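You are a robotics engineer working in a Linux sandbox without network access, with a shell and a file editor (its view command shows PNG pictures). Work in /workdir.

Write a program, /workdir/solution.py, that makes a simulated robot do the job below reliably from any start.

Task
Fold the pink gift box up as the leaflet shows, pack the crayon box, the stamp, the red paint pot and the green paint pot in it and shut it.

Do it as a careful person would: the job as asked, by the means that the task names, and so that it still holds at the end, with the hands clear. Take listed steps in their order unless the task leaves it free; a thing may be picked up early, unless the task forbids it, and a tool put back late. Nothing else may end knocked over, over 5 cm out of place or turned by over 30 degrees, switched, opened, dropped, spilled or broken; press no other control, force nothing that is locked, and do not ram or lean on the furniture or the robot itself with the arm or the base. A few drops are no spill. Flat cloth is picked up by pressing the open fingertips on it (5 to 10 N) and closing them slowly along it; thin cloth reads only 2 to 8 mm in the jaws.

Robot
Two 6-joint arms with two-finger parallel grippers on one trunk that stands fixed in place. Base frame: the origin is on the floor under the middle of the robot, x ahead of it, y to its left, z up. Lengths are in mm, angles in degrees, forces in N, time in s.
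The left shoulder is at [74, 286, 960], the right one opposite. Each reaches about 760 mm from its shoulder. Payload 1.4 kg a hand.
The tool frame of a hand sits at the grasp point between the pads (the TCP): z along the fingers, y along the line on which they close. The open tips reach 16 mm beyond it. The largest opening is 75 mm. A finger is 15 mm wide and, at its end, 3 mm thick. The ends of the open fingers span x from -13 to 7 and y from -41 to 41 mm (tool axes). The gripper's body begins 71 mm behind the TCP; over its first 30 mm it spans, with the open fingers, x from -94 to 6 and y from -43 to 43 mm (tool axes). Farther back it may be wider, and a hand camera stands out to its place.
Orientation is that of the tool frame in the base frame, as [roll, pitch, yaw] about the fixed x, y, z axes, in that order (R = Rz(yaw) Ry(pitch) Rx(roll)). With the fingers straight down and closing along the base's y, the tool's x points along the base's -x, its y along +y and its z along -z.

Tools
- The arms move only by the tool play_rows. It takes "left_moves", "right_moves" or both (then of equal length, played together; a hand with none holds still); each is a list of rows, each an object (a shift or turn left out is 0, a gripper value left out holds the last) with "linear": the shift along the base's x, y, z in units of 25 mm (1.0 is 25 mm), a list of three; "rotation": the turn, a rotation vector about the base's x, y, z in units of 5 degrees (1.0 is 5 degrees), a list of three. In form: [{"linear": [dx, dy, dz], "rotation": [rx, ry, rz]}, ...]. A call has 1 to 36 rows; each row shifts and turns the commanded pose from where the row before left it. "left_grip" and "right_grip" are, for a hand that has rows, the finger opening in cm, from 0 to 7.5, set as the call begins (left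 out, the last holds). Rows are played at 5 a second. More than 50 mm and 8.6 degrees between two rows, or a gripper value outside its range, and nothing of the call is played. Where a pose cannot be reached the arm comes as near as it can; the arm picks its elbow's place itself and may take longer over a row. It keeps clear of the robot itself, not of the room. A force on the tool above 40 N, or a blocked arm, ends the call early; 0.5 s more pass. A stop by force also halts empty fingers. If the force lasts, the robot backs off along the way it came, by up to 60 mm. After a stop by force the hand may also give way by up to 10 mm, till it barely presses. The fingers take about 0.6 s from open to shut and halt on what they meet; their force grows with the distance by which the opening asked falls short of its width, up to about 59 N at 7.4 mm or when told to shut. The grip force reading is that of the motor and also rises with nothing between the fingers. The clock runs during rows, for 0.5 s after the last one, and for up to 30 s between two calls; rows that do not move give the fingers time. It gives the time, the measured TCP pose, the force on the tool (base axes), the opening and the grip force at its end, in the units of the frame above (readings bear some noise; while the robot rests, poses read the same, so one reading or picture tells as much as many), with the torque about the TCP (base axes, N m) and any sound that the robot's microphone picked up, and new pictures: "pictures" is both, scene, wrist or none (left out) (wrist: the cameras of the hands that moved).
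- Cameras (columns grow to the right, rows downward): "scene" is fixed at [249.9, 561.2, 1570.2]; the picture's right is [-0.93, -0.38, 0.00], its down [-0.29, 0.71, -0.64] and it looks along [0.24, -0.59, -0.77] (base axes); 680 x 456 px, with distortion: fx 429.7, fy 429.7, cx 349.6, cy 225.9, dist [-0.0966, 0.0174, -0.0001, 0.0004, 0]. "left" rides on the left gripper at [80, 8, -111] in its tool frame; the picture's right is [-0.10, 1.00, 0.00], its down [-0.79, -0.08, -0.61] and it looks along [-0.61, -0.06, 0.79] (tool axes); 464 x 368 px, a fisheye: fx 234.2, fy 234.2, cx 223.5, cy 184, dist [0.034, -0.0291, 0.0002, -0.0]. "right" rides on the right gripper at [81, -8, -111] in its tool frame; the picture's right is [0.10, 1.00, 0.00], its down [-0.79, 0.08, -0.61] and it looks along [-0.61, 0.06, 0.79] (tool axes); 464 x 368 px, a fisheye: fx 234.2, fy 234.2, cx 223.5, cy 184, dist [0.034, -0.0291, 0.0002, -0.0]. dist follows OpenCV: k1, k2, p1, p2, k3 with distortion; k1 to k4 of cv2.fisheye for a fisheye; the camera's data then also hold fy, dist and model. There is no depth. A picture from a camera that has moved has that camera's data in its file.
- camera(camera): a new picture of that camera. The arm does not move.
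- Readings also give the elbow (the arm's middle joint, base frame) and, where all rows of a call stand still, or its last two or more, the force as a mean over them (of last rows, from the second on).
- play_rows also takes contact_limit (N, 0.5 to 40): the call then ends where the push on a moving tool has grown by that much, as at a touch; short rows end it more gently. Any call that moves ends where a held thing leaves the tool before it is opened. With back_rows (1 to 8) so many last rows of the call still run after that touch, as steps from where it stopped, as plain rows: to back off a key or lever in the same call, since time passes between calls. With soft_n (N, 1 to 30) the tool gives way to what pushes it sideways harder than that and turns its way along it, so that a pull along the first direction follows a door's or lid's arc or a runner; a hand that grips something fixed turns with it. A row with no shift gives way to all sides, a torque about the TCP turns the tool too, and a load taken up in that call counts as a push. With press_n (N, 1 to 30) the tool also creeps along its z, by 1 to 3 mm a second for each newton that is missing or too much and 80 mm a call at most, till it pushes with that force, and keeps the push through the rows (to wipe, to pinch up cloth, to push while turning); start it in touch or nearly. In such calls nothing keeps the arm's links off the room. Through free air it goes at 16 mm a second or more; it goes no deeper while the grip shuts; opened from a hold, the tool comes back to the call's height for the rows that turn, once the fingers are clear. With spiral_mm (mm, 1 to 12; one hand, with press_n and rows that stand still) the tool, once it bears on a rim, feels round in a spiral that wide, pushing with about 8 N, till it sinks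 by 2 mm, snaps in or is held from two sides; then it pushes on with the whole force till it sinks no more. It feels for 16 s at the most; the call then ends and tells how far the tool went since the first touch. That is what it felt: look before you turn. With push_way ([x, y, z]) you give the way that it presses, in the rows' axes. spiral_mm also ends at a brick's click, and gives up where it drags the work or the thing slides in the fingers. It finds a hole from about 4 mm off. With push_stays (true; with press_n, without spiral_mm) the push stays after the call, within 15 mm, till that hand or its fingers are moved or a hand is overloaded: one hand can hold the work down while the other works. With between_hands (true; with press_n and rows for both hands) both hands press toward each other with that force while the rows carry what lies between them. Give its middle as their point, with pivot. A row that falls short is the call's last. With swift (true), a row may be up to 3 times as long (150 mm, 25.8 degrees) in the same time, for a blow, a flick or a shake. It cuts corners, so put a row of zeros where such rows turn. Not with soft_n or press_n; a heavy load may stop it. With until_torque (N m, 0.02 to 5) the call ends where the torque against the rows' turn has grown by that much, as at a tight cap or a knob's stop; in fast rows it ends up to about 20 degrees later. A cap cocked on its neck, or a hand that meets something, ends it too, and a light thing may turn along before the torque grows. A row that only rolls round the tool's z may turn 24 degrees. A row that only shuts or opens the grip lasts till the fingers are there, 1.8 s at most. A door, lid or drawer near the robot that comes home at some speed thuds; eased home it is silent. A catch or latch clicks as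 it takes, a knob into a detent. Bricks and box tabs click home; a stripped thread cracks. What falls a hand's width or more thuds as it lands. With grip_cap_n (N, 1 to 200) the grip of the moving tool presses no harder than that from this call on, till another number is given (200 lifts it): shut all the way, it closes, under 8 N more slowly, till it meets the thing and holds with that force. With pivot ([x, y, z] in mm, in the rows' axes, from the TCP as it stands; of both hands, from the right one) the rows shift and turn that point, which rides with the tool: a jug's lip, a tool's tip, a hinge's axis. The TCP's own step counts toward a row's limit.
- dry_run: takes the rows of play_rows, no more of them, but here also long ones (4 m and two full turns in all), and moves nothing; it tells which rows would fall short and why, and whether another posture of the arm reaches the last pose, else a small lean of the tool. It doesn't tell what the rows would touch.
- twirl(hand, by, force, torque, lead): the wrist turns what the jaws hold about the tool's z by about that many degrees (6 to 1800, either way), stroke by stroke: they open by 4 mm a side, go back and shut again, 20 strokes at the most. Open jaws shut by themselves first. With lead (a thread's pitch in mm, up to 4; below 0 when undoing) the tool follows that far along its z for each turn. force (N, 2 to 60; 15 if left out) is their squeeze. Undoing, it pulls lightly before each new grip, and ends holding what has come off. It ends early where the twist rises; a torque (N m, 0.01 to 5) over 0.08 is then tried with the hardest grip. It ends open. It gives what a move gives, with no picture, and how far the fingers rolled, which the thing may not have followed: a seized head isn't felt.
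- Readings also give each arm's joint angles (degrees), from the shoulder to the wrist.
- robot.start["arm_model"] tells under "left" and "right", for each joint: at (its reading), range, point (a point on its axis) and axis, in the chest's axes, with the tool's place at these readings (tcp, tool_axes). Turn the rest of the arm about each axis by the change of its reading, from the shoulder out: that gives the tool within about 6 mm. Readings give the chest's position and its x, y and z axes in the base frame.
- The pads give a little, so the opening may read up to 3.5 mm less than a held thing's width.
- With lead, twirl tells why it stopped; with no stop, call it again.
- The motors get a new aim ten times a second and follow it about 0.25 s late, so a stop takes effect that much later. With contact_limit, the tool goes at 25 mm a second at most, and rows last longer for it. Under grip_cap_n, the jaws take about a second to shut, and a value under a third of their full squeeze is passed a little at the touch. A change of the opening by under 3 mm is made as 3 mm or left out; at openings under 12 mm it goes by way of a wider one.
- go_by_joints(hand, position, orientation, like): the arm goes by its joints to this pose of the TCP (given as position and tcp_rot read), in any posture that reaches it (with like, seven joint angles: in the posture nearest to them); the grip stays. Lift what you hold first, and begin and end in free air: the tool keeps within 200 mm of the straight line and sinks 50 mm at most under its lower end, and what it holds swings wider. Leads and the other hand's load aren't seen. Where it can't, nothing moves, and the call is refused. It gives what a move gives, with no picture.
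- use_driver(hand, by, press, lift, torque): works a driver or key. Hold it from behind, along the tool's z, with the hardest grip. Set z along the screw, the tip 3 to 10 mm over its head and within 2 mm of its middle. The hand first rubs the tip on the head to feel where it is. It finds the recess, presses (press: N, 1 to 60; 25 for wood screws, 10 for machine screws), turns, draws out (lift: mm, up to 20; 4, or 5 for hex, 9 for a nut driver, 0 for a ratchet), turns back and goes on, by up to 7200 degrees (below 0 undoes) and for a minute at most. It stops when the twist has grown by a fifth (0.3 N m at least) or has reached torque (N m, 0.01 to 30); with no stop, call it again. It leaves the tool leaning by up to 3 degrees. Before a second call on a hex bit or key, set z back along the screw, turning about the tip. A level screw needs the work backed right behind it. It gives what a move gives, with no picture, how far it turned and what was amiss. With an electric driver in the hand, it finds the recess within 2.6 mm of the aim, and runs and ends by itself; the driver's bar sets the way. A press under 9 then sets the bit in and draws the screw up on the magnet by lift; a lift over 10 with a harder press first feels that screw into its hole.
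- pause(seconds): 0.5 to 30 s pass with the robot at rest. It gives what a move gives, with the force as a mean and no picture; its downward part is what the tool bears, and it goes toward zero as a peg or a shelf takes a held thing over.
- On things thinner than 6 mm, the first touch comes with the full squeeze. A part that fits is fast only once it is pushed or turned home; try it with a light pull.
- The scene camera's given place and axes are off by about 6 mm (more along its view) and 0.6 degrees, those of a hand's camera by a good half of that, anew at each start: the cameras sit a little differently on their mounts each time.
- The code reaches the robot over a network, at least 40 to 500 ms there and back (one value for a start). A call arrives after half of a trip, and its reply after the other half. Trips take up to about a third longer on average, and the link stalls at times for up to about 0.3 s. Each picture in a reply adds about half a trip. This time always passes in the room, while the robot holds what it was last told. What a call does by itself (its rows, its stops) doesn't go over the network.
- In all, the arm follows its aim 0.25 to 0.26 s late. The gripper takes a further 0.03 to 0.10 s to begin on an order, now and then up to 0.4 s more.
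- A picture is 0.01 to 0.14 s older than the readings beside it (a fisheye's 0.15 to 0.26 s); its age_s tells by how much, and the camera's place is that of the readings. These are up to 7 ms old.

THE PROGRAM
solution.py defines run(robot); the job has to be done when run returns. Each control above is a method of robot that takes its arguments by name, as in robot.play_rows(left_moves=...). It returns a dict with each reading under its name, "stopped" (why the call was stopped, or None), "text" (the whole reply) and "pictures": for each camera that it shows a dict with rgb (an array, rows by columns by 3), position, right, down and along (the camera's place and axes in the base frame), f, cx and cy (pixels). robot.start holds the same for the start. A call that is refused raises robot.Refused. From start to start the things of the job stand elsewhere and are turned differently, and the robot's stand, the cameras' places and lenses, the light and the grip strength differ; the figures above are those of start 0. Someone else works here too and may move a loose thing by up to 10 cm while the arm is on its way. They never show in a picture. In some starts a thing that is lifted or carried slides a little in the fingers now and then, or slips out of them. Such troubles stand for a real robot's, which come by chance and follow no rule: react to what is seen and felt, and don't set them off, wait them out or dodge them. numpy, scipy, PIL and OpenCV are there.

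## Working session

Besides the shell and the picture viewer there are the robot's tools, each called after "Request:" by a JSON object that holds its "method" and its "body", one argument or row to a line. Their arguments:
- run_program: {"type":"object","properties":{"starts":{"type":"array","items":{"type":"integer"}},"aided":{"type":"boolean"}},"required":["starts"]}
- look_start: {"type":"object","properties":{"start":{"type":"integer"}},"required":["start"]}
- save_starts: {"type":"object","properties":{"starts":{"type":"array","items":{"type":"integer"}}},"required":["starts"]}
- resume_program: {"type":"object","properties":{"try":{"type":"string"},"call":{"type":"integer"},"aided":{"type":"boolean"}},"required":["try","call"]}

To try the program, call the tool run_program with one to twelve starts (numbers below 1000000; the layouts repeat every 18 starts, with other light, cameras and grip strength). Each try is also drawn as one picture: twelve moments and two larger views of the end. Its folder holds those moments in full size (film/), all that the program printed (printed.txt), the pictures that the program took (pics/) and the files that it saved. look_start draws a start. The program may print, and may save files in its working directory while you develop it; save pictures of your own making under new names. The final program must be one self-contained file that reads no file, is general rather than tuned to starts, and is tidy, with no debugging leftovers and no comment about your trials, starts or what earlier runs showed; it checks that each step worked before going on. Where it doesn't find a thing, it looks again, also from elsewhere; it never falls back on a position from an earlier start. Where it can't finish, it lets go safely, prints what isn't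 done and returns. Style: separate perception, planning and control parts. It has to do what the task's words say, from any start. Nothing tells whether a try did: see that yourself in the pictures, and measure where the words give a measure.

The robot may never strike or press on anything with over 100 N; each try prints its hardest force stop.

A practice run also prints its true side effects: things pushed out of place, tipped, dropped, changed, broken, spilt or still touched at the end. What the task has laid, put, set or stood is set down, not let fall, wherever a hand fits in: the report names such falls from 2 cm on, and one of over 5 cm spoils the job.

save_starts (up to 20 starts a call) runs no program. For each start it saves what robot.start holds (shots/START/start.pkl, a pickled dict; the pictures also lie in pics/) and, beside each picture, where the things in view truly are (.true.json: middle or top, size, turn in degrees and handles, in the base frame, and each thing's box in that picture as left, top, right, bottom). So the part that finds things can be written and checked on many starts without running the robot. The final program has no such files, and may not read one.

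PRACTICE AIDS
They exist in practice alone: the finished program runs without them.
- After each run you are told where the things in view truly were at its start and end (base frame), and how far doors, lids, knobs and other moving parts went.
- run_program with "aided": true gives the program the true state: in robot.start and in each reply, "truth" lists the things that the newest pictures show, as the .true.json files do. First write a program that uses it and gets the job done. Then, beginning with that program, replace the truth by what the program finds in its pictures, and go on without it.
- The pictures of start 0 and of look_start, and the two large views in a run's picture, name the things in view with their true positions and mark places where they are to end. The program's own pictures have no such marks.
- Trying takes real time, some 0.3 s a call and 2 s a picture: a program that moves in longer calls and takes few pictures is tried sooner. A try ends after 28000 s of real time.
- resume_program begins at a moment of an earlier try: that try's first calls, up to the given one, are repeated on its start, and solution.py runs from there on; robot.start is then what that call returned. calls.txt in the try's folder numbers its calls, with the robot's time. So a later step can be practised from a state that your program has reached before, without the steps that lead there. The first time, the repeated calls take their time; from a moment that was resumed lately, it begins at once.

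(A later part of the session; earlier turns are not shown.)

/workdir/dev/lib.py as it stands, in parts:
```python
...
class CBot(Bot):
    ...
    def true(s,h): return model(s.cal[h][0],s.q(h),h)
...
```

```bash
cd /workdir; ls; ls dev runs | head -100
```

```text
dev
pics
runs
shots
solution.py
start0
dev:
__pycache__
cal11.pkl
calib.py
cam.py
colfit.py
fit.py
kin.py
lib.py
mock.py
mont.py

runs:
002_start17
003_start17
004_start11
005_start29
006_start11
007_start11
008_start11
009_start11
010_start11
011_start11
012_start11
013_start11
014_start11
015_start11
016_start11
017_start11
018_start11
019_start11
020_start11
021_start11
022_start11
023_start11
024_start11
025_start11
026_start11
027_start11
028_start11
029_start11
```

```bash
cd /workdir; cat dev/lib.py; cat dev/mock.py; cat solution.py
```

```text
import numpy as np,cv2,pickle
from kin import *
np.set_printoptions(precision=1,suppress=True,linewidth=160)
class Bot:
    def __init__(s,robot,total=1200):
        watchdog(total);s.r=robot;s.last=robot.start;s.cmd={};s.n=0;s.truth={}
        for h in('left','right'): s.cmd[h]=s.pose(h)
        s.note(robot.start);s.log=[]
        if robot.start['t']>0:s.restore()
    def save(s):
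        L=s.last;s.log.append(dict(t=L['t'],key=(L['left_position'],L['right_position']),cmd=dict(s.cmd),box=(getattr(s,'c',None),getattr(s,'B',None)),last={k:v for k,v in L.items() if k not in('pictures','truth','text')}))
        pickle.dump(s.log,open('state.pkl','wb'))
    def restore(s):
        import glob
        L=s.last;best=None
        for f in sorted(glob.glob('/workdir/runs/*/state.pkl')):
            for e in pickle.load(open(f,'rb')):
                d=abs(e['t']-L['t'])+np.abs(np.array(e['key'])-(L['left_position'],L['right_position'])).max()
                if d<3 and(best is None or d<best[0]):best=(d,e,f)
        if best:s.cmd=dict(best[1]['cmd']);s.c,s.B=best[1]['box'];print('restored',best[0],best[2])
        else:print('NOT RESTORED')
    def pose(s,h): return np.array(s.last[h+'_position']),rpy2R(s.last[h+'_tcp_rot'])
    def q(s,h): a=s.last[h+'_joint angles'];return np.array(a[:2]+a[3:])
    def note(s,r):
        Bot.beat=time.time()
        if 'left_position' in r: s.last=r
        t=r.get('truth')
        if t:
            for x in (t['things'] if isinstance(t,dict) else t): s.truth[x['name']]=x
    def rows(s,h,way,n):
        P,R=s.cmd[h];out=[]
        for (P1,R1),k in zip(way,n):
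            d=(np.array(P1)-P)/k;w=rv(R1@R.T)/k
            out+=[{'linear':(d/25).tolist(),'rotation':(w/5).tolist()}]*k
            P,R=np.array(P1,float),R1
        return out
    def go(s,left=None,right=None,step=25,ang=6,lg=None,rg=None,still=0,**kw):
        W={h:(w if isinstance(w,list) else [w]) for h,w in(('left',left),('right',right)) if w is not None}
        m=max(len(w) for w in W.values());n=[1]*m
        for h,w in W.items():
            w+= [w[-1]]*(m-len(w))
            P,R=s.cmd[h]
            for i,(P1,R1) in enumerate(w):
                n[i]=max(n[i],int(np.ceil(max(np.linalg.norm(np.array(P1)-P)/step,np.linalg.norm(rv(R1@R.T))/ang))));P,R=np.array(P1),R1
        for h,w in W.items():
            for P1,R1 in w:
                if margin(P1,R1,h)<0: print('UNREACHABLE',h,np.array(P1),ik(P1,R1,h))
        rows={h:s.rows(h,w,n)+[{'linear':[0,0,0]}]*still for h,w in W.items()}
        N=sum(n)+still
        for i in range(0,N,36):
            a={h+'_moves':r[i:i+36] for h,r in rows.items()}
            if lg is not None:a['left_grip']=lg/10
            if rg is not None:a['right_grip']=rg/10
            r=s.r.play_rows(**a,**kw);s.note(r)
            if r['stopped'] or 'out of reach' in r['text']:
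                print('STOP',r['stopped'],[l for l in r['text'].split('\n') if 'reach' in l])
                for h in W:s.cmd[h]=s.pose(h)
                s.save();return r
        for h,w in W.items():s.cmd[h]=(np.array(w[-1][0],float),w[-1][1])
        s.save();return r
    def show(s,tag='',hs=('left','right')):
        for h in hs:
            P,R=s.pose(h);C,CR=s.cmd[h]
            print(tag,h[0],'t%.1f'%s.last['t'],'P',P,'err',P-C,rv(R@CR.T),'F',np.array(s.last[h+'_ft_force']),'gap',s.last[h+'_finger_gap'],'q',s.q(h))
    def snap(s,*cams,tag=''):
        out={}
        for c in cams:
            r=s.r.camera(camera=c);s.note(r);out[c]=r['pictures'][c]
        pickle.dump({'pics':out,'last':{k:v for k,v in s.last.items() if k!='pictures'},'truth':dict(s.truth)},open('snap%03d%s.pkl'%(s.n,tag),'wb'));s.n+=1
        s.save();return out
    def box(s):
        b=s.truth['pink gift box'];c=np.array(b['centre']);c[2]=740
        return c,Rz(b['yaw']-180)
    def angles(s,tag=''):
        b=s.truth['pink gift box']
        print(tag,'box',b['centre'],b['yaw'],b['tilt'],{k[14:]:v['now'] for k,v in s.truth.items() if 'now' in v})
import threading,time,os,sys
def watchdog(total=1500,idle=200):
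    t0=time.time()
    def w():
        while True:
            time.sleep(2)
            if time.time()-t0>total or time.time()-Bot.beat>idle:
                print('WATCHDOG',flush=True);import faulthandler;faulthandler.dump_traceback(sys.stderr)
                import _thread;_thread.interrupt_main();time.sleep(20);os._exit(3)
    Bot.beat=time.time();threading.Thread(target=w,daemon=True).start()
from calib import *
class CBot(Bot):
    """works in true poses"""
    def __init__(s,robot,total=1200,cal='/workdir/dev/cal11.pkl'):
        super().__init__(robot,total);s.cal=pickle.load(open(cal,'rb'));s.bias={h:np.zeros(3) for h in s.cal}
    def true(s,h): return model(s.cal[h][0],s.q(h),h)
    def aim(s,h,P,R):
        C,CR=np.array(P,float),R
        for _ in range(3):
            q=ik(C,CR,h)
            if q is None: break
            T,TR=model(s.cal[h][0],q,h);C=C+(P-T);CR=R@TR.T@CR
        return C,CR
    def setbox(s,c=None,B=None):
        if c is None:c,B=s.box()
        s.c,s.B=np.array(c,float),B
    def tip(s,h,p=(0,0,16)):
        P,R=s.true(h);return s.B.T@(P+R@np.array(p,float)-s.c)
    def pz(s,h,X,Rb,p=(0,0,16)):
        R=s.B@Rb;return s.aim(h,s.c+s.B@np.array(X,float)-R@np.array(p,float),R)
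    def mv(s,h,Xs,Rb,p=(0,0,16),g=None,**kw):
        if np.ndim(Xs)==1:Xs=[Xs]
        Rs=Rb if isinstance(Rb,list) else [Rb]*len(Xs)
        if g is not None:kw[h[0]+'g']=g
        return s.go(**{h:[s.pz(h,X,R,p) for X,R in zip(Xs,Rs)]},**kw)
    def st(s,tag,h,p=(0,0,16)):
        print(tag,h[0],'tip',s.tip(h,p),'err',s.B.T@(s.pose(h)[0]-s.cmd[h][0]),'F',s.B.T@np.array(s.last[h+'_ft_force']),'gap',s.last[h+'_finger_gap'])
    def see(s,tag,*cams):
        old=s.truth;s.truth={}
        s.snap(*(cams or['scene']));new=s.truth;s.truth={**old,**new}
        b=s.truth['pink gift box'];ab=lambda k:''.join(w[0] for w in k.split()[3:]) if len(k.split())>4 else k.split()[3]
        print('  SEE',s.n-1,tag,'box',b['centre'][:3],b['yaw'],b['tilt'],' '.join('%s=%.1f'%(ab(k),v['now']) for k,v in new.items() if 'now' in v and abs(v['now'])>0.5))
def tool(az,tilt,roll=0):
    """tool pointing down, leaning so that the tip leads toward azimuth az by tilt; roll = yaw of the upright tool"""
    return vr(tilt*np.array([np.sin(np.radians(az)),-np.cos(np.radians(az)),0]))@Rz(roll)@DOWN
def _press(s,h,n,shift=(0,0,0),rows=5,way=(0,0,-1),**kw):
    d=s.B@np.array(shift,float)/rows/25
    r=s.r.play_rows(**{h+'_moves':[{'linear':d.tolist()}]*rows},press_n=n,push_way=(s.B@np.array(way,float)).tolist(),**kw);s.note(r)
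    print('   PRESS',r['stopped'],[l for l in r['text'].split('\n') if ':' not in l[:22]])
    s.cmd[h]=s.pose(h);return r
CBot.press=_press
def _rel(s,h,ds,**kw):
    if np.ndim(ds)==1:ds=[ds]
    P,R=s.cmd[h];w=[]
    for d in ds:P=P+s.B@np.array(d,float);w.append((P,R))
    return s.go(**{h:w},**kw)
CBot.rel=_rel
def jac(q,h):
    P,R=fk(q,h);J=[]
    for i in range(6):
        d=np.zeros(6);d[i]=.01;P2,R2=fk(q+d,h);J.append(np.r_[(P2-P)/1000,np.radians(rv(R2@R.T))]/np.radians(.01))
    return np.array(J).T
def _tq(s,h):
    q=s.q(h);t=-jac(q,h).T@np.r_[s.last[h+'_ft_force'],s.last[h+'_torque']];qc=ik(*s.cmd[h],h)
    with np.printoptions(precision=2):print('   TQ',h[0],'tau',t,'dq',qc-q)
CBot.tq=_tq
def _both(s,tag,h):
    g=s.last[h+'_finger_gap']/2
    print(tag,'y+',s.tip(h,(0,g,16)),'y-',s.tip(h,(0,-g,16)),'F',s.B.T@np.array(s.last[h+'_ft_force']),'gap',2*g,'gf',s.last[h+'_gripper_force'])
CBot.both=_both
def _turn(s,h,w,p,d=(0,0,0),**kw):
    P,R=s.cmd[h];Q=vr(s.B@np.array(w,float));T=P+R@np.array(p,float)
    return s.go(**{h:(T+Q@(P-T)+s.B@np.array(d,float),Q@R)},**kw)
CBot.turn=_turn
def _arc(s,h,w,p,n,d=(0,0,0),**kw):
    """turn by w about tool point p in n rows, shifting it by d"""
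    P,R=s.cmd[h];T=P+R@np.array(p,float);way=[]
    for i in range(1,n+1):
        Q=vr(s.B@np.array(w,float)*i/n);way.append((T+Q@(P-T)+s.B@np.array(d,float)*i/n,Q@R))
    return s.go(**{h:way},ang=8.5,step=49,**kw)
CBot.arc=_arc
def _free(s,h,dz=60,**kw):
    s.rel(h,[0,0,dz],still=2,**kw);s.cmd[h]=s.pose(h)
CBot.free=_free
import sys,os,pickle,json,importlib.util
sys.path.insert(0,'/workdir/dev')
from kin import *
class Mock:
    class Refused(Exception):pass
    def __init__(s,i):
        s.start=pickle.load(open(f'/workdir/shots/{i}/start.pkl','rb'));T={}
        for c in['scene','left','right']:
            for t in json.load(open(f'/workdir/shots/{i}/pics/000_{c}.true.json'))['things']:T[t['name']]=t
        s.start['truth']=list(T.values());s.s=dict(s.start);s.s['text']='';s.n=0
    def out(s):
        s.n+=1
        if s.n>3000:raise SystemExit('too many calls')
        return dict(s.s)
    def put(s,h,P,R):
        q=ik(P,R,h)
        if margin(P,R,h)<0:print('   mock: unreachable',h,P.round(),None if q is None else q.round())
        s.s[h+'_position']=list(P);s.s[h+'_tcp_rot']=list(R2rpy(R))
        if q is not None:s.s[h+'_joint angles']=list(q[:2])+[0]+list(q[2:])
    def play_rows(s,**k):
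        for h in('left','right'):
            rows=k.get(h+'_moves')
            if not rows:continue
            assert 1<=len(rows)<=36;json.dumps(k);n=len(rows)
            P=np.array(s.s[h+'_position']);R=rpy2R(s.s[h+'_tcp_rot'])
            for r in rows:
                d=25*np.array(r.get('linear',[0,0,0]));w=5*np.array(r.get('rotation',[0,0,0]))
                assert np.linalg.norm(d)<=50.01 and np.linalg.norm(w)<=8.61,(d,w)
                P=P+d;R=vr(w)@R;s.put(h,P,R)
            if h+'_grip' in k:assert 0<=k[h+'_grip']<=7.5;s.s[h+'_finger_gap']=k[h+'_grip']*10
        s.s['t']+=n*.2+.5;return s.out()
    def dry_run(s,**k):json.dumps(k);return {'text':'all rows can be played'}
    def camera(s,camera):return s.out()
    def pause(s,seconds):s.s['t']+=seconds;return s.out()
    def go_by_joints(s,hand,position,orientation,like=None):s.put(hand,np.array(position),rpy2R(orientation));return s.out()
if __name__=='__main__':
    sp=importlib.util.spec_from_file_location('sol','/workdir/solution.py');m=importlib.util.module_from_spec(sp);sp.loader.exec_module(m)
    os.makedirs('/tmp/mock',exist_ok=True);os.chdir('/tmp/mock');r=Mock(int(sys.argv[1])%18);m.run(r);print('MOCK DONE calls',r.n,'t',r.s['t'])
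import sys,os,time
sys.path.insert(0,'/workdir/dev')
from lib import *
def row(P,R,P1,R1):return {'linear':((P1-P)/25).tolist(),'rotation':(rv(R1@R.T)/5).tolist()}
def run(robot):
    b=Bot(robot,1500);rng=np.random.default_rng(0);out=[];t0=time.time()
    def rnd(h,P,mt=40):
        for _ in range(200):
            R=tool(rng.uniform(0,360),rng.uniform(0,mt),rng.uniform(-180,180))
            if all(margin(p,R,h)>4 for p in P):return R
    for k in range(900):
        if time.time()-t0>200 or len(out)>=500:break
        PR=np.array([rng.uniform(350,450),rng.uniform(-60,60),800.]);a=np.radians(rng.uniform(10,170));d=np.array([np.cos(a),np.sin(a),0])
        dz=np.array([0,0,rng.uniform(-30,40)])
        A=PR+d*120+[0,140,0]+dz;Z=PR+dz+d*20
        RR=rnd('right',[PR]);RL=rnd('left',[A,(A+Z)/2,Z])
        if RR is None or RL is None:continue
        L0=np.array([330,330,880.]);z={'linear':[0,0,0]}
        lm=[row(*b.cmd['left'],L0,DOWN),row(L0,DOWN,A,RL)]+[row(A,RL,A+(Z-A)/1,RL)]
        rm=[z,row(*b.cmd['right'],PR,RR),z]
        try:r=robot.dry_run(left_moves=lm,right_moves=rm)
        except robot.Refused as e:print('REF',e);break
        Bot.beat=time.time();out.append((PR,RR,A,Z,RL,r['text']))
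        if len(out)<5:print(r['text'],{k:v for k,v in r.items() if k!='text'})
    pickle.dump(out,open('probe.pkl','wb'));print(len(out),time.time()-t0)
```

```bash
cd /workdir; cat dev/kin.py dev/cam.py dev/fit.py dev/calib.py dev/mont.py; ls pics shots/11 shots/11/pics runs/027_start11
```

```text
import numpy as np
from scipy.spatial.transform import Rotation as Ro
def Rx(a): a=np.radians(a);c,s=np.cos(a),np.sin(a);return np.array([[1,0,0],[0,c,-s],[0,s,c]])
def Ry(a): a=np.radians(a);c,s=np.cos(a),np.sin(a);return np.array([[c,0,s],[0,1,0],[-s,0,c]])
def Rz(a): a=np.radians(a);c,s=np.cos(a),np.sin(a);return np.array([[c,-s,0],[s,c,0],[0,0,1]])
def rpy2R(r): return Rz(r[2])@Ry(r[1])@Rx(r[0])
def R2rpy(R): return Ro.from_matrix(R).as_euler('xyz',degrees=True)
def rv(R): return Ro.from_matrix(R).as_rotvec(degrees=True)
def vr(v): return Ro.from_rotvec(v,degrees=True).as_matrix()
def unit(v): v=np.array(v,float);return v/np.linalg.norm(v)
LO=np.array([-148,-88,2,-88,2,-118.]);HI=np.array([173,118,175,88,178,118.])
def chain(q,side):
    s=1 if side=='left' else -1
    R=Rz(-s*q[0]);P=np.array([60,300*s,960.])+R@[20,0,0];pts=[P]
    R=R@Ry(q[1]);P=P+R@[0,0,264];pts.append(P)
    R=R@Ry(q[2]);P=P+R@[-60,0,245];pts.append(P)
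    R=R@Ry(q[3]);P=P+R@[0,0,74];pts.append(P)
    R=R@Rx(-s*(q[4]-90))@Rz(-s*q[5]);P=P+R@[44,0,166.3];pts.append(P)
    return pts,R
def fk(q,side):
    p,R=chain(q,side);return p[-1],R
def ik(P,R,side):
    s=1 if side=='left' else -1
    W=np.array(P)-R@[44,0,166.3]-[60,300*s,960]
    h=np.degrees(np.arctan2(W[1],W[0]));M=Rz(-h)@R;W=Rz(-h)@W
    z=M[:,2];b=-np.degrees(np.arcsin(np.clip(z[1],-1,1)));pit=np.degrees(np.arctan2(z[0],z[2]))%360
    if pit>330: pit-=360
    N=(Ry(pit)@Rx(b)).T@M;roll=np.degrees(np.arctan2(N[1,0],N[0,0]))
    J=W-Ry(pit)@[0,0,74]-[20,0,0];d=np.hypot(J[0],J[2]);L2=np.hypot(245,60)
    c=(d*d-264**2-L2**2)/(2*264*L2)
    if abs(c)>1: return None
    e=np.arccos(c);a=np.degrees(np.arctan2(J[0],J[2])-np.arctan2(L2*np.sin(e),264+L2*np.cos(e)))
    q3=np.degrees(e)+13.76
    return np.array([-s*h,a,q3,pit-a-q3,90-s*b,-s*roll])
def margin(P,R,side):
    q=ik(P,R,side)
    if q is None: return -99
    return min((q-LO).min(),(HI-q).min(),q[2]-25,trunk(P,R))
HANDPTS=np.array([[80,0,-111,22],[-75,25,-86,22],[-75,-25,-86,22],[-10,40,-75,22],[-10,-40,-75,22],[-44,0,-130,35],[-44,0,-170,45],[0,0,0,12]])
def trunk(P,R):
    X=np.array(P)+HANDPTS[:,:3]@R.T
    d=np.maximum(np.maximum([-65,-430,780]-X,X-[160,430,852]),0)
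    return (np.linalg.norm(d,axis=1)-HANDPTS[:,3]).min()
def frame(z,y):
    z=unit(z);y=unit(np.array(y)-z*(z@y));return np.column_stack([np.cross(y,z),y,z])
DOWN=frame([0,0,-1],[0,1,0])
import numpy as np,cv2
from kin import *
class Cam:
    def __init__(s,p):
        s.p=p;s.rgb=p['rgb'];s.P=np.array(p['position'],float)
        U,_,V=np.linalg.svd(np.column_stack([p['right'],p['down'],p['along']]));s.R=U@V
        s.fish=p['model']=='fisheye';s.k=np.array(p['dist']);s.f=np.array([p['f'],p['fy']]);s.c=np.array([p['cx'],p['cy']])
    def pix(s,X):
        k=s.k
        if s.fish:
            r=np.hypot(X[...,0],X[...,1])+1e-9;t=np.arctan2(r,X[...,2]);t2=t*t
            d=t*(1+t2*(k[0]+t2*(k[1]+t2*(k[2]+t2*k[3]))));d=np.where(t>1.45,9,d)
            return X[...,:2]*(d/r)[...,None]*s.f+s.c
        z=np.maximum(X[...,2],1e-3);x=X[...,0]/z;y=X[...,1]/z;r=np.minimum(x*x+y*y,2.0)
        g=1+r*(k[0]+r*(k[1]+r*k[4]))
        return np.stack([x*g+2*k[2]*x*y+k[3]*(r+2*x*x),y*g+k[2]*(r+2*y*y)+2*k[3]*x*y],-1)*s.f+s.c
    def proj(s,X): return s.pix((np.asarray(X,float)-s.P)@s.R)
    def ray(s,uv):
        uv=np.asarray(uv,float).reshape(-1,2);K=np.array([[s.f[0],0,s.c[0]],[0,s.f[1],s.c[1]],[0,0,1]])
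        if s.fish:
            m=(uv-s.c)/s.f;d=np.hypot(m[:,0],m[:,1])+1e-9;t=d.copy();k=s.k
            for _ in range(12): t2=t*t;t=np.minimum(d/(1+t2*(k[0]+t2*(k[1]+t2*(k[2]+t2*k[3])))),1.5)
            v=np.column_stack([m/d[:,None]*np.sin(t)[:,None],np.cos(t)])
        else:
            m=cv2.undistortPoints(uv[:,None],K,s.k)[:,0];v=np.column_stack([m,np.ones(len(m))]);v/=np.linalg.norm(v,axis=1)[:,None]
        return v@s.R.T
    def hit(s,uv,z):
        v=s.ray(uv);return s.P+v*((z-s.P[2])/v[:,2])[:,None]
    def flat(s,c,B,xs,ys,z):
        X,Y=np.meshgrid(xs,ys,indexing='ij');W=np.stack([X,Y,np.full(X.shape,z)],-1)@B.T+c
        uv=s.proj(W).astype(np.float32);return cv2.remap(s.rgb,uv[...,0],uv[...,1],cv2.INTER_CUBIC)
import numpy as np,cv2
from cam import *
from scipy.ndimage import map_coordinates
TH=2.6
HALF=[(0,170.2),(30,170.2),(32,173.2),(63,173.2),(65,170.2),(81.5,170.2),(83.5,134),None,(89.5,130.4),(119.5,130.4),(129.5,112),(129.5,73.3),(131.8,73.3),(131.8,-73.3),(129.5,-73.3),(129.5,-106.5),(119.5,-125.3),(98,-125.3),None,
 (95,-132.5),(104,-141.5),(118.8,-167),(118.8,-243),(82.5,-256),(82,-264.7),(77,-264.7),(65,-300.5),(0,-300.5)]
def outline(half=None,step=5):
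    half=half or HALF;P=[];N=[]
    for sx in(1,-1):
        for a,b in zip(half[:-1],half[1:]):
            if a is None or b is None: continue
            a=np.array(a,float);b=np.array(b,float);L=np.linalg.norm(b-a)
            if L<9: continue
            t=(b-a)/L
            for u in np.linspace(3,L-3,max(1,int(L/step))):
                p=a+t*u;P.append([sx*p[0],p[1],TH]);N.append([-sx*t[1],t[0],0])
    return np.array(P),np.array(N)
def chroma(rgb):
    f=cv2.GaussianBlur(rgb.astype(np.float32),(0,0),.6)
    return f[...,0]-f[...,1],f.max(-1)
def samp(im,uv): return map_coordinates(im,[uv[...,1],uv[...,0]],order=1,mode='constant',cval=0)
def fit_flat(cam,c,B,spans=(25,14,8,4,3),half=None,wrot=0.02):
    """moves cam so that the outline fits"""
    P,N=outline(half);W=P@B.T+c;Nw=N@B.T;ch,val=chroma(cam.rgb)
    for sp in spans:
        # lower edge is the silhouette where the cut face is seen
        v=cam.P-W;Wk=W.copy();face=(v*Nw).sum(1)>0;Wk[face,2]-=TH*.5
        u=cam.proj(Wk);t=cam.proj(Wk+np.cross(Nw,[0,0,1]))-u;t/=np.linalg.norm(t,axis=1)[:,None]+1e-9
        n=np.column_stack([t[:,1],-t[:,0]]);n*=np.sign(((cam.proj(Wk+Nw)-u)*n).sum(1))[:,None]
        s=np.arange(-sp-2,sp+2.01,.5);uv=u[:,None]+n[:,None]*s[None,:,None]
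        C=samp(ch,uv);V=samp(val,uv)
        g=C[:,:-8]-C[:,8:];ok=(C[:,:-8]>15)&(C[:,8:]<5)&(V[:,8:]>60)
        g=np.where(ok,g,0);k=g.argmax(1);good=g.max(1)>25;i=np.arange(len(k))
        win=np.stack([C[i,k+j] for j in range(9)],1);fr=np.clip((win-win[:,8:])/(win[:,:1]-win[:,8:]+1e-6),0,1)
        d=s[k]+.5*(fr.sum(1)-.5);tg=u+n*d[:,None]
        for it in range(4):
            X=(Wk-cam.P)@cam.R;u0=cam.pix(X);r=((tg-u0)*n).sum(1);J=[]
            for a in np.eye(3):J.append(((cam.pix(X-a*.1)-u0)*n).sum(1)/.1)
            for a in np.eye(3):J.append(((cam.pix(X-np.cross(a,X)*np.radians(.02))-u0)*n).sum(1)/.02)
            J=np.array(J).T;w=good/(1+(r/max(.6,sp/5))**2)
            x=np.linalg.solve(J.T@(J*w[:,None])+np.diag([wrot*.1]*3+[wrot]*3)*sp,J.T@(w*r))
            cam.P=cam.P+cam.R@x[:3];cam.R=cam.R@vr(x[3:])
    return good.sum(),np.median(np.abs(r[good])) if good.any() else 9
import numpy as np,cv2
from fit import *
from scipy.optimize import least_squares
def mountR(h):
    s=1 if h=='left' else -1
    U,_,V=np.linalg.svd(np.array([[-.098*s,-.787,-.609],[.995,-.078*s,-.06*s],[0,-.612,.791]]));return U@V
def mountP(h): return np.array([80,8 if h=='left' else -8,-111.])
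TIP=np.array([6,39.,16.])
def tips(cam,h,gap):
    out=[];g=cam.rgb.max(-1).astype(np.float32)
    for sy in(-1,1):
        X=np.array([TIP[0],sy*(TIP[1]-37.5+gap/2),TIP[2]]);u=cam.pix((X-mountP(h))@mountR(h)).round().astype(int)
        x0,y0=u[0]-30,u[1]-22;roi=cv2.resize(g[y0:y0+56,x0:x0+60],None,fx=4,fy=4,interpolation=cv2.INTER_CUBIC)
        dark=np.percentile(roi[-30:],12);bg=np.median(roi[:60])
        if bg-dark<60:return None
        n,lab=cv2.connectedComponents((roi<(dark+bg)/2).astype(np.uint8));row=lab[-1][lab[-1]>0]
        if not len(row):return None
        ys,xs=np.nonzero(lab==np.bincount(row).argmax());top=ys.min()
        if top<4 or np.ptp(xs[ys<top+24])>50:return None
        out.append([x0+(xs[ys<top+10].mean()+.5)/4-.5,y0+(top+.5)/4-.5])
    return np.array(out)
def mount(cam,h,gap):
    t=tips(cam,h,gap)
    if t is None:return None
    X=np.array([[TIP[0],sy*(TIP[1]-37.5+gap/2),TIP[2]] for sy in(-1,1)])
    o=least_squares(lambda p:(cam.pix((X-p)@mountR(h))-t).ravel(),mountP(h))
    return o.x,np.abs(o.fun).max()
def grav(q,h):
    pts,R=chain(q,h);s=1 if h=='left' else -1;ax=Rz(-s*q[0])@[0,1,0]
    a5=Rz(-s*q[0])@Ry(q[1]+q[2]+q[3])@[-s,0,0];a6=-s*R[:,2]
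    M=[(1.5,(pts[0]+pts[1])/2,1),(1.0,(pts[1]+pts[2])/2,2),(.45,(pts[2]+pts[3])/2,3),(.4,pts[3]+R@[0,0,15],4),(.7,pts[3]+R@[12,0,75],5)]
    J=[(pts[0],ax),(pts[1],ax),(pts[2],ax),(pts[3],a5),(pts[3],a6)]
    return np.array([0]+[sum(np.cross(c-p,[0,0,-9.81e-3*m])@a for m,c,k in M if k>i) for i,(p,a) in enumerate(J)])
SIG=np.array([[1,1,1,3,3,3],[4,4,4,.5,.5,.5],[.01,.1,.2,.5,.5,.5],[.01,.01,.01,.2,.3,.3],[8,8,8,.6,.6,.6]])
def model(p,q,h,g=None):
    if g is None:g=grav(q,h)
    P,R=fk(q+p[0]+p[2]*g+p[3]*np.tanh(g/.05),h);P=P+R@p[1,:3];R=R@vr(p[1,3:])
    b0=np.array([60,300 if h=='left' else -300,900]);Q=vr(p[4,3:])
    return b0+Q@(P-b0)+p[4,:3],Q@R
def solve(obs,h):
    G=[grav(o[0],h) for o in obs]
    def res(x):
        p=x.reshape(5,6)*SIG;r=[]
        for (q,P2,R2),g in zip(obs,G):
            P,R=model(p,q,h,g);r+=list(P-P2)+list(4*rv(R@R2.T))
        return np.r_[r,x]
    o=least_squares(res,np.zeros(30),max_nfev=10)
    return o.x.reshape(5,6)*SIG,o.fun[:-30].reshape(-1,6)/[1,1,1,4,4,4]
import sys,cv2,numpy as np
def mont(files,out='/tmp/m.png',cols=3,scale=1.0):
    ims=[cv2.imread(f) if isinstance(f,str) else f for f in files]
    ims=[cv2.resize(i,None,fx=scale,fy=scale,interpolation=cv2.INTER_CUBIC) for i in ims]
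    H=max(i.shape[0] for i in ims);W=max(i.shape[1] for i in ims)
    cols=min(cols,len(ims));rows=-(-len(ims)//cols);M=np.zeros((H*rows,W*cols,3),np.uint8)
    for k,i in enumerate(ims):
        if isinstance(files[k],str): cv2.putText(i,files[k].split('/')[-1][:-4],(5,16),0,0.55,(0,255,255),2)
        M[k//cols*H:k//cols*H+i.shape[0],k%cols*W:k%cols*W+i.shape[1]]=i
    cv2.imwrite(out,M)
if __name__=='__main__': mont(sys.argv[3:],cols=int(sys.argv[1]),scale=float(sys.argv[2]))
pics:

runs/027_start11:
calls.txt
film
film.png
pics
printed.txt
snap000.pkl
snap001.pkl
snap002.pkl
snap003.pkl
snap004.pkl
snap005.pkl
snap006.pkl
snap007.pkl
snap008.pkl
snap009.pkl
snap010.pkl
snap011.pkl
snap012.pkl
snap013.pkl
snap014.pkl
snap015.pkl
snap016.pkl
solution.py
state.pkl

shots/11:
pics
start.pkl

shots/11/pics:
000_left.json
000_left.png
000_left.true.json
000_right.json
000_right.png
000_right.true.json
000_scene.json
000_scene.png
000_scene.true.json
```

View /workdir/shots/11/pics/000_scene.png

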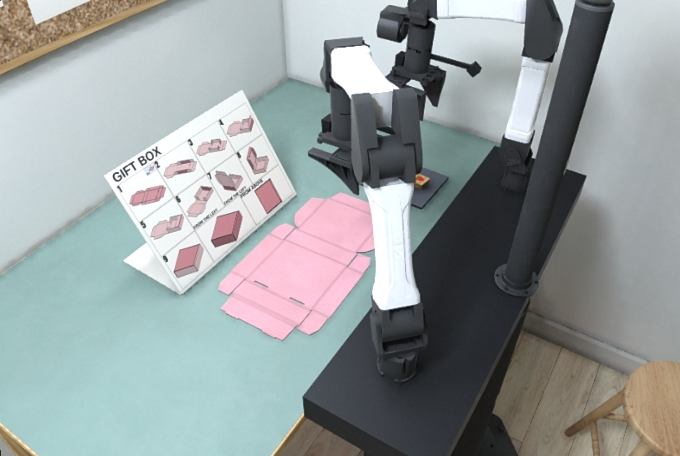

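```bash
cd /workdir; timeout 60 python3 - <<'E'
import json,pickle,numpy as np
for i in range(18):
    T={}
    for c in['scene','left','right']:
        for t in json.load(open(f'shots/{i}/pics/000_{c}.true.json'))['things']:T[t['name']]=t
    if i==0:
        for k,v in T.items():
            if 'gift box ' not in k: print(k,{a:b for a,b in v.items() if a not in('name',)})
    s=''
    for k,v in T.items():
        if 'gift box ' in k: continue
        c=v.get('centre') or v.get('top')
        s+=' | %s %s %s'%(k[:9],[round(x) for x in c[:2]],round(v.get('yaw',0)))
    print(i,s)
E
```

```text
pink gift box {'centre': [468.0, 160.0, 741.0], 'size': [173.0, 153.0, 3.0], 'yaw': 159.0, 'tilt': 0, 'foot_top_z': [740.0, 743.0], 'box': [408, 199, 463, 257]}
crayon box {'centre': [592.0, -303.0, 757.0], 'size': [95.0, 52.0, 18.0], 'yaw': -87.0, 'tilt': 0, 'foot_top_z': [748.0, 766.0], 'box': [269, 256, 275, 273]}
stamp {'centre': [427.0, -302.0, 758.0], 'size': [40.0, 40.0, 21.0], 'yaw': -96.0, 'tilt': 0, 'foot_top_z': [748.0, 769.0], 'box': [319, 206, 333, 219]}
red paint pot {'centre': [510.0, -264.0, 763.0], 'size': [38.0, 38.0, 31.0], 'yaw': -110.0, 'tilt': 0, 'foot_top_z': [748.0, 779.0]}
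green paint pot {'centre': [510.0, -340.0, 763.0], 'size': [38.0, 38.0, 31.0], 'yaw': -70.0, 'tilt': 0, 'foot_top_z': [748.0, 779.0]}
0  | pink gift [468, 160] 159 | crayon bo [592, -303] -87 | stamp [427, -302] -96 | red paint [510, -264] -110 | green pai [510, -340] -70
1  | pink gift [430, 256] 161 | crayon bo [521, -176] -81 | stamp [357, -193] -90 | red paint [436, -147] -104 | green pai [443, -222] -64 | goods boa [436, -185] -84
2  | pink gift [439, 268] -152 | crayon bo [516, -230] -100 | stamp [355, -194] -109 | red paint [444, -175] -123 | green pai [427, -249] -83 | goods boa [433, -211] -103
3  | pink gift [393, 248] -153 | crayon bo [533, -165] -59 | stamp [386, -241] -68 | red paint [442, -169] -82 | green pai [478, -237] -42 | goods boa [457, -204] -62
4  | pink gift [477, 191] -156 | crayon bo [548, -262] -86 | stamp [384, -265] -95 | red paint [466, -226] -109 | green pai [467, -302] -69 | goods boa [464, -264] -89
5  | pink gift [498, 237] -171 | crayon bo [598, -196] -92 | stamp [434, -183] -101 | red paint [519, -152] -115 | green pai [513, -228] -75 | goods boa [513, -189] -95
6  | pink gift [399, 164] -148 | crayon bo [396, -259] 100 | stamp [560, -239] 91 | red paint [482, -287] 77 | green pai [473, -211] 117
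7  | pink gift [362, 237] 167 | crayon bo [486, -213] -86 | stamp [321, -215] -95 | red paint [403, -176] -109 | green pai [404, -252] -69 | goods boa [401, -214] -89
8  | pink gift [414, 241] 179 | crayon bo [414, -242] 114 | stamp [568, -182] 105 | red paint [505, -248] 91 | green pai [477, -177] 131 | goods boa [494, -211] 111
9  | pink gift [484, 127] 172 | crayon bo [339, -297] 91 | stamp [504, -302] 82 | red paint [420, -338] 68 | green pai [423, -262] 108 | goods boa [424, -300] 88
10  | pink gift [440, 271] -161 | crayon bo [512, -181] -102 | stamp [353, -140] -111 | red paint [443, -124] -125 | green pai [423, -197] -85 | goods boa [430, -160] -105
11  | pink gift [401, 124] -179 | crayon bo [475, -313] -88 | stamp [310, -309] -97 | red paint [394, -273] -111 | green pai [392, -349] -71 | goods boa [390, -311] -91
12  | pink gift [440, 128] 146 | crayon bo [571, -225] -87 | stamp [406, -225] -96 | red paint [489, -187] -110 | green pai [489, -263] -70 | goods boa [486, -225] -90
13  | pink gift [461, 213] 175 | crayon bo [602, -194] -79 | stamp [439, -218] -88 | red paint [516, -168] -102 | green pai [527, -244] -62 | goods boa [518, -207] -82
14  | pink gift [497, 198] -160 | crayon bo [599, -242] -93 | stamp [435, -224] -102 | red paint [521, -195] -116 | green pai [513, -271] -76
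15  | pink gift [438, 107] 158 | crayon bo [620, -289] -82 | stamp [455, -305] -91 | red paint [534, -259] -105 | green pai [542, -335] -65
16  | pink gift [441, 211] 154 | crayon bo [561, -232] -84 | stamp [396, -242] -93 | red paint [477, -199] -107 | green pai [482, -275] -67 | goods boa [476, -237] -87
17  | pink gift [356, 318] 180 | crayon bo [461, -144] -88 | stamp [296, -142] -97 | red paint [379, -105] -111 | green pai [378, -181] -71 | goods boa [376, -143] -91
```

```bash
cd /workdir; python3 dev/mont.py 3 0.75 shots/{0,1,2,3,4,5,6,7,8}/pics/000_scene.png; cat runs/027_start11/solution.py; cat runs/025_start11/solution.py
```

```text
import sys,os,time
sys.path.insert(0,'/workdir/dev')
from lib import *
def run(robot):
    b=CBot(robot,900);h='left';b.setbox([412,123,740],Rz(1.2))
    def at(th,r=22,dz=0):return np.array([-86.5-r*np.cos(np.radians(th)),10,1.3+dz+r*np.sin(np.radians(th))])
    T=lambda th:tool(0,90-th,-90)
    b.mv(h,[[-130,10,70],[-135,10,35]],T(62),(0,-22,16),g=44,still=1);b.both('above',h)
    b.mv(h,[[-135,10,10]],T(62),(0,-22,16),still=1);b.both('down',h);b.see('down',h)
    b.mv(h,[[-118,10,7]],T(62),(0,-22,16),still=1,step=8);b.both('in',h);b.see('in',h)
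    for g in(32,22,14,8):
        b.mv(h,[-118+(32-g)/2,10,7+(32-g)/3],T(62),(0,-g/2,16),g=g,still=1);b.both('in',h);b.see('in',h)
    b.mv(h,at(60,20,dz=-3),T(60),g=0,grip_cap_n=40,step=4);b.both('shut',h);b.see('shut',h)
    if b.truth['pink gift box right side']['now']<40:return
    cur=60
    for th,wait in((90,0),(90,20),(125,0)):
        ths=list(np.linspace(cur,th,5))[1:]
        b.mv(h,[at(t,20,dz=-6) for t in ths],[T(t) for t in ths],still=1);b.both('th%d'%th,h);print(b.last['left_torque']);b.see('fold',h)
        if wait:b.r.pause(seconds=wait)
        cur=max(60,th-45)
        ths=list(np.linspace(th,cur,5))[1:]
        b.mv(h,[at(t,20,dz=-3) for t in ths],[T(t) for t in ths],still=1);print(b.last['left_torque']);b.see('back',h)
        b.mv(h,at(cur,20),T(cur),g=22,still=3);b.see('free',h)
        b.mv(h,at(cur,20,dz=-3),T(cur),g=0,still=1)
    b.mv(h,at(cur,20),T(cur),g=25,still=3)
    b.r.pause(seconds=10);b.see('later',h)
import sys,os,time
sys.path.insert(0,'/workdir/dev')
from lib import *
def run(robot):
    b=CBot(robot,900);h='left';b.setbox([398,124,740],Rz(2))
    b.free(h)
    g=75;pi=(0,g/2,16);R0=tool(0,1,-90)
    b.mv(h,[[-59,20,50],[-59,20,10]],R0,pi,g=g);b.mv(h,[-59,20,3],R0,pi,still=1);b.both('',h)
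    b.rel(h,[-2,0,-36],still=1,step=12);b.both('press',h)
    b.rel(h,[0,0,0],lg=0,grip_cap_n=13,still=1);b.both('sq',h);b.see('sq',h)
    for i in range(6):
        g=b.last['left_finger_gap']
        b.arc(h,[0,6,0],(0,g/2,16),2,d=(1,0,-4 if i<2 else -1));b.both('rot',h);print(b.last['left_torque']);b.see('rot',h)
        if b.last['left_gripper_force']<1:break
    b.arc(h,[0,-18,0],(0,g/2,16),3);b.both('back',h);b.see('back',h)
    b.rel(h,[0,0,10],lg=75,grip_cap_n=200,still=2);b.free(h,90);b.see('open',h)
```

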